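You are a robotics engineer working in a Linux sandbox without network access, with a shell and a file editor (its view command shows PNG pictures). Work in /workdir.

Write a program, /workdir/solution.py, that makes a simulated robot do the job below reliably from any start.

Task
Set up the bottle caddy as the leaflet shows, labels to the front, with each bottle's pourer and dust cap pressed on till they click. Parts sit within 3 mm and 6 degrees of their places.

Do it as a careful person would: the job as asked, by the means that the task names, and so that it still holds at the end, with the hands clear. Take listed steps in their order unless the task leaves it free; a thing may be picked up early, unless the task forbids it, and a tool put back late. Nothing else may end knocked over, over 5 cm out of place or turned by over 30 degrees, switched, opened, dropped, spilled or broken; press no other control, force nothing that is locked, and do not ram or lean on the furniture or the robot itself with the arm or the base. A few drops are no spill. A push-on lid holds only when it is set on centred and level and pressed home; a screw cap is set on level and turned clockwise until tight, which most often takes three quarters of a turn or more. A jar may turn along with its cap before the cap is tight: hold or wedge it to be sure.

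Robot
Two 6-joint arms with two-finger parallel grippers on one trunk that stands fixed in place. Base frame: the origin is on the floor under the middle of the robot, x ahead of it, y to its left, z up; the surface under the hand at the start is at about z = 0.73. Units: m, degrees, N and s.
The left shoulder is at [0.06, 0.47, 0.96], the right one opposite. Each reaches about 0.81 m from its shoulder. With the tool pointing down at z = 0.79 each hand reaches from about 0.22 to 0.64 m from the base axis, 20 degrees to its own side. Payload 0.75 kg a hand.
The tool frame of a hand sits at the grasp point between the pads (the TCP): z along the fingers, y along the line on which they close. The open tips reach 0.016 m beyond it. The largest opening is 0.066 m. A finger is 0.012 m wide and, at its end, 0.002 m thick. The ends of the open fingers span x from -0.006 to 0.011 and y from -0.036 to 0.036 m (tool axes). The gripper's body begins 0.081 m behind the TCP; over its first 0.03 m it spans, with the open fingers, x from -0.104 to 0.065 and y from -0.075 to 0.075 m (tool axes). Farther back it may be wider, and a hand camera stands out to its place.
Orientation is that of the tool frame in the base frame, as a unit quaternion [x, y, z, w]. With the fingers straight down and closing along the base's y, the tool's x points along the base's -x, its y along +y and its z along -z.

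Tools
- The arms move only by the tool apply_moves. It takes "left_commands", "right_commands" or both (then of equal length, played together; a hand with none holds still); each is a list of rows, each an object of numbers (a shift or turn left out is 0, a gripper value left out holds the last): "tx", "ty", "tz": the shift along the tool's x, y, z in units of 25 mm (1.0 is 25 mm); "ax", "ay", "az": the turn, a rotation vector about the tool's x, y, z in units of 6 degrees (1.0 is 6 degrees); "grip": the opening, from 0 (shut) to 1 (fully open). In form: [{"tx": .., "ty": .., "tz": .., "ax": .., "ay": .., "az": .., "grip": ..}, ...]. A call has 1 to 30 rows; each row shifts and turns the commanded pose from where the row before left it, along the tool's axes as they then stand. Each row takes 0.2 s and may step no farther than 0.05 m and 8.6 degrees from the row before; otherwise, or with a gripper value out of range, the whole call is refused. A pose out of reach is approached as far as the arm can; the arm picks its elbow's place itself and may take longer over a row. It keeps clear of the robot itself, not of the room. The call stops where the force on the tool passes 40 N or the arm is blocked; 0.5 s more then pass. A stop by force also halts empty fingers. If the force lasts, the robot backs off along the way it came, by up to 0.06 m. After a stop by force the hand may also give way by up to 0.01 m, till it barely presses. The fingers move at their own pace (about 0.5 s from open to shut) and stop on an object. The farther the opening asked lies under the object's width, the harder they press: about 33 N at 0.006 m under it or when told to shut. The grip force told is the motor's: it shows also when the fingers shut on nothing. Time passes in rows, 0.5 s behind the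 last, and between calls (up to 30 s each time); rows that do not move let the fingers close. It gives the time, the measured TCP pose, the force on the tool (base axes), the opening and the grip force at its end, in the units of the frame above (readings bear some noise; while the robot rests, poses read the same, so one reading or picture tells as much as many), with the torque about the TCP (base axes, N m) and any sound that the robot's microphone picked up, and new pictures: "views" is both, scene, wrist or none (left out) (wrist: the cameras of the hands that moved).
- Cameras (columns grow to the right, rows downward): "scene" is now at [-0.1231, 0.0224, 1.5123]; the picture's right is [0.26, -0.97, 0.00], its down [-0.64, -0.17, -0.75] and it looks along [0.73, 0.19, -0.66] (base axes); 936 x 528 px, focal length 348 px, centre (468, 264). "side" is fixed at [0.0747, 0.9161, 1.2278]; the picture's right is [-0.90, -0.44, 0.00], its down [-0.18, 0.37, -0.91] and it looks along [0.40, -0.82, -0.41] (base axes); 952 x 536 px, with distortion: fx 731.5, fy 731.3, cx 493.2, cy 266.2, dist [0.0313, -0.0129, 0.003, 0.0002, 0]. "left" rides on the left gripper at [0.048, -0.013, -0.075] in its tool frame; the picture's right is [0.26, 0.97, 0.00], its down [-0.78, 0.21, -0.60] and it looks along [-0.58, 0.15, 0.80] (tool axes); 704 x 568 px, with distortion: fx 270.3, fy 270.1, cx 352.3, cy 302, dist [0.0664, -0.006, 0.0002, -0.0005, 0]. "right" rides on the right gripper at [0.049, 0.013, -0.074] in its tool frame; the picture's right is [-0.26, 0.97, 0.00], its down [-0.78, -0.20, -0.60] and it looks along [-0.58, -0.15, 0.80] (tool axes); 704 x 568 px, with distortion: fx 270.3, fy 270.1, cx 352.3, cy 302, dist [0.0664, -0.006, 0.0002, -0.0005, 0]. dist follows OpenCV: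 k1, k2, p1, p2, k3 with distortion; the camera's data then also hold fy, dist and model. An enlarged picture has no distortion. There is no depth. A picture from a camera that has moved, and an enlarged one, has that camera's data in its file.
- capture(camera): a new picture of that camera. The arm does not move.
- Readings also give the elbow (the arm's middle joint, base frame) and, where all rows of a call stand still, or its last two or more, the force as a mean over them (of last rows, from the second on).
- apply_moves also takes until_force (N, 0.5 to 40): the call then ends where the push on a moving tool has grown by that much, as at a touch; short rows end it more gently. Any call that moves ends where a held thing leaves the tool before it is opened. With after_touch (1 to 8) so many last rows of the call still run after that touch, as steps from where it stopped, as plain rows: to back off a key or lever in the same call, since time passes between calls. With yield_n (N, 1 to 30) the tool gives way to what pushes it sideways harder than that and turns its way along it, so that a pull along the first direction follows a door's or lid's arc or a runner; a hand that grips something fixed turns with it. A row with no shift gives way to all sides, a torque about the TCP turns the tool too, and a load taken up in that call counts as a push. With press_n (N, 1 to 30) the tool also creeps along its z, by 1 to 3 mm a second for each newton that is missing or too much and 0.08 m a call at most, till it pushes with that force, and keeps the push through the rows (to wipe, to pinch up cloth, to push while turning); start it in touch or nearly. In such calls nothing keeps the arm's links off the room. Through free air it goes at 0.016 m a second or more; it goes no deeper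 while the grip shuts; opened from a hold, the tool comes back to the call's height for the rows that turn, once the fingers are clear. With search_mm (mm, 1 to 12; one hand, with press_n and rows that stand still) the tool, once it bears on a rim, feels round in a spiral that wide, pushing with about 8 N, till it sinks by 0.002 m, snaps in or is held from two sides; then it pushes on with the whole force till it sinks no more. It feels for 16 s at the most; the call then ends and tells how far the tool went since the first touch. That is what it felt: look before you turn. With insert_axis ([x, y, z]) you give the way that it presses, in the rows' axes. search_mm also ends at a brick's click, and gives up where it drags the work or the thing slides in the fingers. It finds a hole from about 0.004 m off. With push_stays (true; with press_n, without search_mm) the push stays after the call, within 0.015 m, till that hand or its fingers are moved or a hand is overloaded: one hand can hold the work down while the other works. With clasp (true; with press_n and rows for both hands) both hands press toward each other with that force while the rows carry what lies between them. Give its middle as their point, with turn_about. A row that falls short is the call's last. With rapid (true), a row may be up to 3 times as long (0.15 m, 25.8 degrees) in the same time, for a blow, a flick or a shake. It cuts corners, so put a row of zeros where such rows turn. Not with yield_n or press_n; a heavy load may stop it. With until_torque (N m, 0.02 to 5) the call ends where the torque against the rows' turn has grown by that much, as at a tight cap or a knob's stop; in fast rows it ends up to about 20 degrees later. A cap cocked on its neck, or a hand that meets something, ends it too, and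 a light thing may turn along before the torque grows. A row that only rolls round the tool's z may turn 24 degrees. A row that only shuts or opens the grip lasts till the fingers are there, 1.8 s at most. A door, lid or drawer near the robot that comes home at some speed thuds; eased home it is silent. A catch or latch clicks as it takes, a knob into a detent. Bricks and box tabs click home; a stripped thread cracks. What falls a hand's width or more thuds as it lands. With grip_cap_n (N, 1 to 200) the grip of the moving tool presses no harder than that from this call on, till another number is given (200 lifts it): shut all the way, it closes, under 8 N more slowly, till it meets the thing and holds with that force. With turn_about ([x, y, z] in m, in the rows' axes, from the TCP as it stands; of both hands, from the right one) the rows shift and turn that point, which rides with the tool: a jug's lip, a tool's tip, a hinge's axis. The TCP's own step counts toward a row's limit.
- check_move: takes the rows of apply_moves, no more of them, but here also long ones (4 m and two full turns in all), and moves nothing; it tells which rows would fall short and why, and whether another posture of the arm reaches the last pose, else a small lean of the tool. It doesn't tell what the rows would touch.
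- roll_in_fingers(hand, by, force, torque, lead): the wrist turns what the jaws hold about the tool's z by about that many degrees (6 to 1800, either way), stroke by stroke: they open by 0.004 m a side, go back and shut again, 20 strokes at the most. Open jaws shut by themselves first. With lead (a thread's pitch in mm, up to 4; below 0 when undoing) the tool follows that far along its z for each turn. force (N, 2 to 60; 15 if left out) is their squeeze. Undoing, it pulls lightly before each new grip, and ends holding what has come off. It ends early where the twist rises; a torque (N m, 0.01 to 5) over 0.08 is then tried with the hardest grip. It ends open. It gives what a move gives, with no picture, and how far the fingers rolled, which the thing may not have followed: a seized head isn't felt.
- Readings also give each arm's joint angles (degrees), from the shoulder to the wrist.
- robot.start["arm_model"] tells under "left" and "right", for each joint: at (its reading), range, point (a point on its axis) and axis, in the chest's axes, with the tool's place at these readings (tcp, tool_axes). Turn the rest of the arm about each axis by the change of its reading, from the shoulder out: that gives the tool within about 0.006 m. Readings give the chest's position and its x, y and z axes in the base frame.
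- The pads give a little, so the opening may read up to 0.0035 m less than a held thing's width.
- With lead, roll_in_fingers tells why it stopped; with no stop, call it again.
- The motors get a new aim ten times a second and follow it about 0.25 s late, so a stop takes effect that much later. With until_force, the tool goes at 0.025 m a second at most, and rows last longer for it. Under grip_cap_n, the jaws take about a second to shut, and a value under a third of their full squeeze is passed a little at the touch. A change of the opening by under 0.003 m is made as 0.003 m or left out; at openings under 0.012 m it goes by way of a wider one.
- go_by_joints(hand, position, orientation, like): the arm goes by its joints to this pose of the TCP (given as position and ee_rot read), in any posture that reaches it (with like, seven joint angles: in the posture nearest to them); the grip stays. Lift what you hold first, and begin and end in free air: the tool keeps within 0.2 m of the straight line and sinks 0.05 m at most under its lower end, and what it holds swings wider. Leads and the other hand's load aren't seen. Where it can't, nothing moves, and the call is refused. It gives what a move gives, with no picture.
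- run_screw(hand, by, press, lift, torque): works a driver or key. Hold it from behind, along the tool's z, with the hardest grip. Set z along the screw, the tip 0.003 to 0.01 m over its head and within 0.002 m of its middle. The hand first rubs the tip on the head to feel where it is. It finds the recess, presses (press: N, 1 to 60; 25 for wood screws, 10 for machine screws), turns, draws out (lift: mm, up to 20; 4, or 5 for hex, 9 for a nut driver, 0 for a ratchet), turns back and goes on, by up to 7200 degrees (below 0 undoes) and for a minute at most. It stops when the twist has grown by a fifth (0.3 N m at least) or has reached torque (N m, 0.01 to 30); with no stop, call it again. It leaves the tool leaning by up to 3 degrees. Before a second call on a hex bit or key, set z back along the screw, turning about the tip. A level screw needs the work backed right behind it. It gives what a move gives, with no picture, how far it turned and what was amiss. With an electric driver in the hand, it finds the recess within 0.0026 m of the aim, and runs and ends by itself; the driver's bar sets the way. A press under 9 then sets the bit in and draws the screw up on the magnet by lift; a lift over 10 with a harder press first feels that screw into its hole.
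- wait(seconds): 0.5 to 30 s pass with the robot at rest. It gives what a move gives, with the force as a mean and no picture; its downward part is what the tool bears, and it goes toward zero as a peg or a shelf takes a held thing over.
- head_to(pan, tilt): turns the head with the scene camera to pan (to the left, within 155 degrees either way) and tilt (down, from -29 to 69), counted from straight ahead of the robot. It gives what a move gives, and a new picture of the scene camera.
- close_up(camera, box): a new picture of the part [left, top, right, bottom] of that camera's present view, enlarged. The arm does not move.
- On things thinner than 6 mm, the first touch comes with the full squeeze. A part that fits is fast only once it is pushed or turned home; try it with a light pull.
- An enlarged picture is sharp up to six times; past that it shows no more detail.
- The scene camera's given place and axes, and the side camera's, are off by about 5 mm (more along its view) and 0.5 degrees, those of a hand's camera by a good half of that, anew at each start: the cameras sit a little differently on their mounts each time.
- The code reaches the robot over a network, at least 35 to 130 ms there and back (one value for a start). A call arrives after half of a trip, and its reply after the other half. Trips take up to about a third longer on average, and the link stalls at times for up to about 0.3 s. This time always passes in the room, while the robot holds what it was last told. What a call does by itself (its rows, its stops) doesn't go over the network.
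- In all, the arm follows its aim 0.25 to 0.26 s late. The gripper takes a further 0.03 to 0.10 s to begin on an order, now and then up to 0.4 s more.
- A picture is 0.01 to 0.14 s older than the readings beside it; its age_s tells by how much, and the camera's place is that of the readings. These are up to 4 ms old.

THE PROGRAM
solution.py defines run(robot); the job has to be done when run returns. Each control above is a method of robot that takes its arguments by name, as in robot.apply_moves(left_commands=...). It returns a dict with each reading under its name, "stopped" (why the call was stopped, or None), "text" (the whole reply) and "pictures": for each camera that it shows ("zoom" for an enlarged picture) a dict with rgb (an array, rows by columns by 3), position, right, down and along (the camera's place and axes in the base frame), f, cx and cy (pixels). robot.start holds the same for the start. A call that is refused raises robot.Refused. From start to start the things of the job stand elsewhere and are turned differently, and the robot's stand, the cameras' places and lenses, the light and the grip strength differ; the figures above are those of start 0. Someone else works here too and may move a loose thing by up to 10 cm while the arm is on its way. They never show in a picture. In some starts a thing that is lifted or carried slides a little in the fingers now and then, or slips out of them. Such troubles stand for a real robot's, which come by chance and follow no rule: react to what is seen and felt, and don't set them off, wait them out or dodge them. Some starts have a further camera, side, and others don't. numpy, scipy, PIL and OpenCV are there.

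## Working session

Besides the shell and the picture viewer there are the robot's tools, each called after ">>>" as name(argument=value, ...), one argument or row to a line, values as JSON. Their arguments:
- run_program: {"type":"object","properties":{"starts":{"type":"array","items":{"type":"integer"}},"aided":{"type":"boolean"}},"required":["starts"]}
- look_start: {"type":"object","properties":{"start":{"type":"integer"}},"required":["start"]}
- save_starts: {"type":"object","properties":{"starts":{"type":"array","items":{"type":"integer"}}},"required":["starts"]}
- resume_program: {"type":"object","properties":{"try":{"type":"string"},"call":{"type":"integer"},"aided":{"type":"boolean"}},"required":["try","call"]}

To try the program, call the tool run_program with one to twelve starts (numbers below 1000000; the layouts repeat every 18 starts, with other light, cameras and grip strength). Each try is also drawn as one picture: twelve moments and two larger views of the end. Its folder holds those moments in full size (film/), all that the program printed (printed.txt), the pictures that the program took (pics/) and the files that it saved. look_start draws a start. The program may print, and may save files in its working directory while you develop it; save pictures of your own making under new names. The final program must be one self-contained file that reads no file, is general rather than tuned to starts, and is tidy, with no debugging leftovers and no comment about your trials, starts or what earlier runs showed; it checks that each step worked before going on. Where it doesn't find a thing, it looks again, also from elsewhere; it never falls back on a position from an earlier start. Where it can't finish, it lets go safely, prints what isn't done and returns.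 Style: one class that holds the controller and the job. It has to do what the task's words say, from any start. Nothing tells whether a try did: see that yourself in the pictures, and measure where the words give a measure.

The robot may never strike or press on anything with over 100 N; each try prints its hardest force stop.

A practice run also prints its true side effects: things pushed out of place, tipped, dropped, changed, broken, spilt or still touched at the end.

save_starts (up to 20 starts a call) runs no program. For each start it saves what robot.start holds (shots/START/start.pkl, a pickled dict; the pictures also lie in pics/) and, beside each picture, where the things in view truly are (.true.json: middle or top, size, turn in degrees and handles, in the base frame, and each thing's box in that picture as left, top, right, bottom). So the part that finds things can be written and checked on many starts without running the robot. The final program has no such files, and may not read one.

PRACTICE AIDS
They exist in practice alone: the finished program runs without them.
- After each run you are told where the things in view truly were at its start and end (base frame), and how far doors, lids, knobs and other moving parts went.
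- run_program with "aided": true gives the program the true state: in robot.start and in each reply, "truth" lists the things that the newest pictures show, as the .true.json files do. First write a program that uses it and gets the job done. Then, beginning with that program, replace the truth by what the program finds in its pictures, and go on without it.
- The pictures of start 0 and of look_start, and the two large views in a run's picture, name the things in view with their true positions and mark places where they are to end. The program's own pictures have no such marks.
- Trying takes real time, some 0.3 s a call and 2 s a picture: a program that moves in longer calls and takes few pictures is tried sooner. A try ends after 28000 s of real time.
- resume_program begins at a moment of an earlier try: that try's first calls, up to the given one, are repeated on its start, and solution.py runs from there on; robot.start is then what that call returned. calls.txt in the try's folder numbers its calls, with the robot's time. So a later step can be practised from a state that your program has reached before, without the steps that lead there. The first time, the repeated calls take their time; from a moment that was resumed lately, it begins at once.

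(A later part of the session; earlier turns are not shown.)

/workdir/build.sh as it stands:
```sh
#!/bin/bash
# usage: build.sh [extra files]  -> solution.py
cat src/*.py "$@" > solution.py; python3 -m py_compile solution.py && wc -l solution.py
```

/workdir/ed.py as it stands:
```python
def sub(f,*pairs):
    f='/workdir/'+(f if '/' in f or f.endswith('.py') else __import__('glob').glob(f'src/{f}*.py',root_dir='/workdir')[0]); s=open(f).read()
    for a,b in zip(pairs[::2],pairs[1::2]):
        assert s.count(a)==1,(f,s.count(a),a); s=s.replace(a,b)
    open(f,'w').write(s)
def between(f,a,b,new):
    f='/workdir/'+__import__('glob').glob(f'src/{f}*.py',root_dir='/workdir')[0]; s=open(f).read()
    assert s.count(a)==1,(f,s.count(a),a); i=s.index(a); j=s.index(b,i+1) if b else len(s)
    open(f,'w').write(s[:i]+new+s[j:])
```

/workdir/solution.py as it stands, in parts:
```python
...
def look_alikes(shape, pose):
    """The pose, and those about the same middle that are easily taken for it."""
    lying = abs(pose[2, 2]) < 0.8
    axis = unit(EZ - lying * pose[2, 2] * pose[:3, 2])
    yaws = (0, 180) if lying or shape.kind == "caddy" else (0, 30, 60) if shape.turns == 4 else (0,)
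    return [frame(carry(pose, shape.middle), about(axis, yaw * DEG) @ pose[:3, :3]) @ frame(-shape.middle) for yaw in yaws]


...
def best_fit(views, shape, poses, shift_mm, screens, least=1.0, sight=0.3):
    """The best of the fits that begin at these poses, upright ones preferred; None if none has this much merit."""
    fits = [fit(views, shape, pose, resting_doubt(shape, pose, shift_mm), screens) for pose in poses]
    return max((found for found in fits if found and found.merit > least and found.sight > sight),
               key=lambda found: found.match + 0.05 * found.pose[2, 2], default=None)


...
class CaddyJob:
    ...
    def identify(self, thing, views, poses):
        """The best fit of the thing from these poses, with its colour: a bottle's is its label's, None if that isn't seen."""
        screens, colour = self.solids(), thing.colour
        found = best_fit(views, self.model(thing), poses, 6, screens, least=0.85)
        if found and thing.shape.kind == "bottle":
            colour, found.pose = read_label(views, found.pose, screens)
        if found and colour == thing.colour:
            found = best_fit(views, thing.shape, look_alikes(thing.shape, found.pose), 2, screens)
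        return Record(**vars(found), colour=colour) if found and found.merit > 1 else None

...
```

```bash
cd /workdir && sed -n '1,24p;84,150p' runs/022_start170/log.txt | cut -c1-170
```

```text
  85   204 find leaflet #..11 1 [656.3 -133.9 733.2] tilt 0 m 0.58 t 0.82  TRUE [4.8 1.3 -1.4] tilt 0 age 4
  86   204 find caddy #..17 1 [561.5 -32.5 730.1] tilt 0 m 0.62 t 0.99  TRUE [-0.5 1.5 -0.1] tilt 0 age 0
  87   204 find holder #..20 1 [527.3 -267.9 729.9] tilt 0 m 0.82 t 0.95  TRUE [-0.3 1.9 0.1] tilt 0 age 4
  90   204 find green bottle #..41 3 [661.3 245.9 730.0] tilt 0 m 0.48 t 0.91 unread TRUE [-2.3 2.1 -0.0] tilt 0 age 0
  91   204 find red bottle #..48 1 [409.0 69.2 729.2] tilt 0 m 0.56 t 0.87  TRUE [-1.0 1.8 0.8] tilt 0 age 0
  92   204 find yellow bottle #..55 1 [563.3 213.1 729.3] tilt 0 m 0.63 t 0.72  TRUE [-1.3 1.9 0.7] tilt 0 age 0
  93   204 find green pourer #..58 1 [528.9 -268.1 736.3] tilt 0 m 0.54 t 0.86  TRUE [-1.9 2.1 1.7] tilt 0 age 0
  94   204 find red pourer #..61 1 [587.0 -280.7 737.4] tilt 0 m 0.59 t 0.92  TRUE [-2.0 2.7 0.6] tilt 0 age 0
  95   204 find yellow pourer #..68 1 [469.3 -256.2 736.1] tilt 0 m 0.42 t 0.84  TRUE [-1.3 3.2 1.9] tilt 0 age 0
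  96   204 find large measure #..74 1 [316.3 26.7 729.6] tilt 0 m 0.60 t 0.99  TRUE [-0.3 2.3 0.4] tilt 0 age 0
  97   204 find small measure #..80 1 [316.1 -121.2 730.8] tilt 0 m 0.63 t 0.99  TRUE [-0.1 1.2 -1.3] tilt 0 age 0
  98   204 find green cap #..101 1 [592.1 -399.4 729.1] tilt 0 m 0.48 t 0.98  TRUE [-1.1 2.4 0.9] tilt 0 age 0
  99   204 find red cap #..122 1 [471.4 -356.7 729.9] tilt 0 m 0.74 t 0.99  TRUE [-0.4 2.7 0.1] tilt 0 age 0
 100   204 find yellow cap #..143 1 [397.4 -341.0 730.3] tilt 0 m 0.69 t 0.98  TRUE [-0.4 2.0 -0.3] tilt 0 age 0
 105   297 find green bottle #..161 1 [661.3 246.4 729.9] tilt 0 m 0.48 t 0.89 unread TRUE [-2.3 1.6 0.1] tilt 0 age 0
 110   316 find green bottle #..179 1 [660.0 246.5 729.7] tilt 0 m 0.46 t 0.86 unread TRUE [-1.0 1.5 0.3] tilt 0 age 0
 115   337 find green bottle #..194 1 [659.2 245.1 729.9] tilt 0 m 0.50 t 0.83 unread TRUE [-0.2 2.9 0.1] tilt 0 age 0
 119   337 pick yellow bottle
 123   354  fit#208 pick yellow bottle [-0.8 -0.1 -0.0 0.0 0.0 -0.6] m 0.70 t 0.81 s 1.00 true-fit [-0.6 2.0 0.8] yaw -0 tilt 0
 123   354  fit#209 pick yellow bottle [-0.8 -0.1 -0.0 0.0 0.0 -0.6] m 0.70 t 0.81 s 1.00 true-fit [-0.6 2.0 0.8] yaw -0 tilt 0
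 125   358  settle 2 [-0.5 -0.4 -1.2] [0.2 -0.2 -0.2] tilt 9 q3 60
 127   360  settle 2 [0.1 -0.2 1.6] [0.2 -0.3 -0.2] tilt 9 q3 61
 128   361  shut 26.90 24.90
 129   364 set_down left
 228   515   enter [0.0 0.6 16.2] F [-5.2 7.7 1.7] gap 25.40
 229   517   land [-1.0 2.0 -0.1] F [-9.0 10.8 3.7] gap 25.40
 234   522  fit#261 inspect caddy [0.2 -0.0 0.0 -0.0 -0.0 0.1] m 0.76 t 0.93 s 0.37 true-fit [-0.3 0.8 -0.0] yaw -0 tilt 0
 234   522  fit#262 inspect caddy [0.2 -0.0 0.0 -0.0 -0.0 0.1] m 0.76 t 0.93 s 0.37 true-fit [-0.3 0.8 -0.0] yaw -0 tilt 0
 234   522  fit#263 inspect red bottle [-0.1 -0.1 0.2 0.0 0.0 0.1] m 0.66 t 0.71 s 0.97 true-fit [-1.0 2.0 -0.2] yaw -0 tilt 0
 234   522  fit#264 inspect red bottle [-0.1 -0.1 0.2 0.0 0.0 0.1] m 0.65 t 0.71 s 0.97 true-fit [-1.0 2.0 -0.2] yaw -0 tilt 0
 240   532 pick green bottle
 244   542  fit#279 pick plain bottle [0.1 0.3 0.0 0.0 0.0 -3.4] m 0.55 t 0.92 s 1.00
 244   542  fit#280 pick plain bottle [0.2 0.3 0.0 0.0 0.0 -3.5] m 0.55 t 0.92 s 1.00
 246   546  settle 2 [-0.4 0.7 -0.9] [0.5 0.0 0.1] tilt 27 q3 58
 248   549  settle 2 [-0.2 0.4 -2.4] [0.4 0.0 -0.1] tilt 27 q3 58
 249   550  shut 26.10 25.70
 250   553 set_down left
 254   561  fit#281 check_hold green bottle [0.2 -0.6 -0.0 -0.3 -0.1 -0.7] m 0.39 t 0.90 s 1.00 true-fit [-0.8 2.2 -1.3] yaw 59 tilt 0
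 254   561  fit#282 check_hold green bottle [1.9 -0.3 -1.3 -0.2 -0.8 -0.6] m 0.41 t 0.91 s 1.00 true-fit [-1.7 2.0 -0.1] yaw 59 tilt 0
 254   561  fit#283 check_hold green bottle [5.1 1.6 -1.3 0.7 -2.5 -1.5] m 0.41 t 0.91 s 1.00 true-fit [-3.0 1.1 -0.0] yaw 60 tilt 0
 255   564  settle 1 [0.3 -1.0 1.3] [0.1 -0.0 -0.1] tilt 27 q3 91
 259   568  settle 4 [0.4 -0.0 -1.9] [0.3 -0.2 0.0] tilt 27 q3 92
 260   569  land [1.8 -0.4 1.3] F [-6.8 8.2 5.7] gap 26.10
 261   570  land [2.1 -0.3 1.3] F [-5.5 8.2 9.7] gap 26.10
 262   571  land [2.1 -0.2 1.3] F [-4.9 8.6 13.3] gap 26.10
 263   572  land [2.5 -1.3 1.3] F [-2.0 6.5 17.6] gap 26.10
 268   577  fit#284 set_down plain bottle [0.6 -0.0 -0.0 -0.0 0.0 -17.1] m 0.55 t 0.84 s 1.00
 268   577  fit#285 set_down plain bottle [0.3 -0.2 0.2 -0.0 0.0 -18.0] m 0.58 t 0.85 s 1.00
 268   577  !! SETBACK the label of the green bottle isn't as it was thought to be
 268   577 back_off
 275   590 pick green bottle
 279   598  fit#300 pick plain bottle [2.2 0.1 -0.4 -0.0 -0.0 -10.2] m 0.54 t 0.89 s 1.00
 279   598  fit#301 pick plain bottle [2.5 0.1 -0.4 -0.0 -0.0 -10.6] m 0.54 t 0.89 s 1.00
 280   602  settle 1 [0.7 -0.7 0.7] [0.2 0.1 0.0] tilt 0 q3 98
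 285   607  settle 5 [0.6 -0.2 -1.0] [0.2 -0.0 -0.2] tilt 0 q3 98
 286   608  shut 26.10 24.80
 287   612 set_down left
 290   617  fit#302 check_hold green bottle [0.2 -0.4 -0.3 -0.1 -0.1 -2.4] m 0.60 t 0.88 s 0.93 true-fit [-1.0 2.6 0.1] yaw 0 tilt 1
 290   617  fit#303 check_hold green bottle [0.2 -0.8 -0.6 -0.3 -0.1 -2.0] m 0.62 t 0.89 s 0.93 true-fit [-1.0 2.9 0.4] yaw 0 tilt 1
 290   617  fit#304 check_hold green bottle [0.1 -1.8 -0.4 -0.8 -0.0 -3.1] m 0.64 t 0.89 s 0.92 true-fit [-1.0 3.3 0.2] yaw 1 tilt 1
 291   620  settle 1 [0.2 -1.7 0.6] [-0.2 0.1 0.0] tilt 0 q3 58
 294   623  settle 3 [0.4 0.6 -1.7] [0.6 0.2 0.0] tilt 0 q3 58
 295   624  land [1.0 -0.3 0.9] F [-0.7 0.8 1.4] gap 26.10
 296   625  land [1.0 -0.3 -0.1] F [0.3 -0.6 6.1] gap 26.10
 297   627  land [1.0 -1.0 -0.2] F [0.9 -2.0 11.8] gap 26.10
 298   628  land [2.1 -3.4 -0.0] F [5.7 -12.0 14.3] gap 26.10
 303   633  fit#305 set_down plain bottle [-0.5 -0.8 -0.2 -0.0 -0.0 -1.9] m 0.56 t 0.74 s 1.00
 303   633  fit#306 set_down plain bottle [-0.5 -0.8 -0.2 -0.0 -0.0 -1.9] m 0.56 t 0.74 s 1.00
 308   641 pick green bottle
 313   652  fit#321 pick green bottle [-0.7 1.3 -0.0 0.0 0.0 3.0] m 0.61 t 0.67 s 0.97 true-fit [0.1 1.5 0.2] yaw -1 tilt 0
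 313   652  fit#322 pick green bottle [-0.7 1.5 -0.1 0.0 0.0 3.4] m 0.59 t 0.67 s 0.97 true-fit [0.2 1.3 0.3] yaw -1 tilt 0
 315   655  settle 2 [0.1 0.4 1.4] [0.5 0.2 0.2] tilt 27 q3 77
 318   659  settle 3 [0.1 -0.1 0.7] [0.3 0.0 0.2] tilt 27 q3 78
 319   660  shut 26.10 24.50
 320   664 insert left
 324   672  fit#323 check_hold green bottle [0.5 -0.1 0.1 0.0 -0.1 -0.8] m 0.67 t 0.55 s 1.00 true-fit [-0.8 2.0 1.1] yaw -0 tilt 1
 324   672  fit#324 check_hold green bottle [0.7 -0.3 0.2 -0.0 -0.2 -1.0] m 0.69 t 0.53 s 1.00 true-fit [-0.9 2.2 1.0] yaw -0 tilt 1
 324   672  fit#325 check_hold green bottle [0.8 -0.7 0.1 -0.2 -0.2 -1.4] m 0.69 t 0.54 s 1.00 true-fit [-1.0 2.4 1.0] yaw 0 tilt 1
 324   672  fit#326 line_up caddy [0.2 -0.9 -0.2 -0.0 0.0 0.0] m 0.69 t 0.98 s 0.70 true-fit [-0.5 1.8 0.1] yaw -0 tilt 0
 324   672  fit#327 line_up caddy [0.2 -1.2 -0.2 -0.0 0.0 0.0] m 0.68 t 0.98 s 0.71 true-fit [-0.5 2.1 0.1] yaw -0 tilt 0
 324   672  enter left
 330   679   settle 6 [-0.4 0.0 -4.4] [0.3 0.5 0.1] tilt 27 q3 54
 340   689   settle 10 [-1.5 -1.6 -5.5] [0.1 0.6 0.0] tilt 27 q3 55
 341   691   enter [2.6 -2.5 29.1] F [4.8 -3.4 1.8] gap 26.10
 342   692   enter [-0.3 0.4 26.8] F [4.3 -4.6 2.9] gap 26.10
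 343   693   enter [0.6 -0.4 25.5] F [1.0 -2.0 2.8] gap 26.10
 344   694   enter [0.4 -0.3 22.5] F [2.2 -1.9 4.1] gap 26.10
 345   696   enter [-0.6 0.4 18.6] F [-1.7 0.6 2.6] gap 26.10
 346   698   land [0.3 -0.6 5.2] F [3.8 -2.5 2.9] gap 26.10
 347   699   land [0.5 -0.6 2.7] F [2.2 -3.2 2.8] gap 26.10
 348   700   land [0.2 -0.6 -0.3] F [2.5 -3.0 3.0] gap 26.10
```

```bash
cd /workdir && ./py - <<'EOF'
from ed import *
sub('h_',"found = best_fit(views, thing.shape, look_alikes(thing.shape, found.pose), 2, screens)\n","found = best_fit(views, thing.shape, look_alikes(thing.shape, found.pose), 2, screens) or found\n")
EOF
./build.sh && timeout 550 ./py exp/mock.py "range(0,18,6)" 1 0 2>&1 | tail -8; ./build.sh; python3 -m pyflakes solution.py 2>&1 | head; grep -n -i -E "open\(|pickle|truth|debug|start [0-9]|trial|\.npy|imwrite|print\(" solution.py; sed -n 1,40p solution.py
```

```text
1972 solution.py
0 OK 300 calls 0 setbacks 0 faults 12 s
6 OK 282 calls 0 setbacks 0 faults 10 s
12 OK 300 calls 0 setbacks 0 faults 16 s
{'bottle': (408, array([  59.,   63.,   74.,  212.])), 'pourer': (278, array([  97.,  145.,  192.,  218.])), 'cap': (401, array([  68.,  187.,  218.,  235.])), 'measure': (220, array([  53.,   63.,   94.,  116.]))}
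1972 solution.py
python3.13: No module named pyflakes
1947:                print(f"Trying again: {setback}.")
1965:            print(f"Giving up: {setback}.")
1968:        print(f"Not done: {', '.join(undone)}." if undone else "The caddy is set up.")
"""Set up the bottle caddy: bottles, pourers, dust caps and measures, in the leaflet's order."""
import contextlib
import functools
import itertools
from types import SimpleNamespace as Record

import cv2
import numpy as np
from scipy.linalg import block_diag
from scipy.sparse import coo_matrix
from scipy.sparse.csgraph import connected_components
from scipy.spatial import ConvexHull
from scipy.spatial.transform import Rotation

MM = 0.001
DEG = np.pi / 180
EX, EY, EZ = np.eye(3)


# ---------------------------------------------------------------- poses (4 x 4 matrices)

def unit(v):
    v = np.asarray(v, float)
    return v / np.maximum(np.linalg.norm(v, axis=-1, keepdims=True), 1e-12)


def wrap(angle):
    return (angle + np.pi) % (2 * np.pi) - np.pi


def turn(vector):
    return cv2.Rodrigues(np.asarray(vector, float))[0]


def frame(place=(0, 0, 0), axes=np.eye(3)):
    pose = np.zeros((*np.broadcast_shapes(np.shape(place)[:-1], axes.shape[:-2]), 4, 4))
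    pose[..., :3, :3], pose[..., :3, 3], pose[..., 3, 3] = axes, place, 1
    return pose
```

```bash
cd /workdir && ./py - <<'EOF'
import ast,re
s=open('solution.py').read(); t=ast.parse(s)
names=set()
for n in ast.walk(t):
    if isinstance(n,(ast.FunctionDef,ast.ClassDef)): names.add(n.name)
for n in t.body:
    if isinstance(n,ast.Assign):
        for x in ast.walk(n.targets[0]):
            if isinstance(x,ast.Name): names.add(x.id)
    if isinstance(n,(ast.Import,ast.ImportFrom)):
        for a in n.names: names.add(a.asname or a.name)
print([n for n in names if len(re.findall(r'\b'+n+r'\b',s))<2], max(map(len,s.splitlines())))
EOF
md5sum solution.py; cp solution.py /tmp/final_a.py
```

```text
['rays', 'wrap', '__init__'] 143
1b4a376b3cf279c3b13b4e4444b5cf96  solution.py
```

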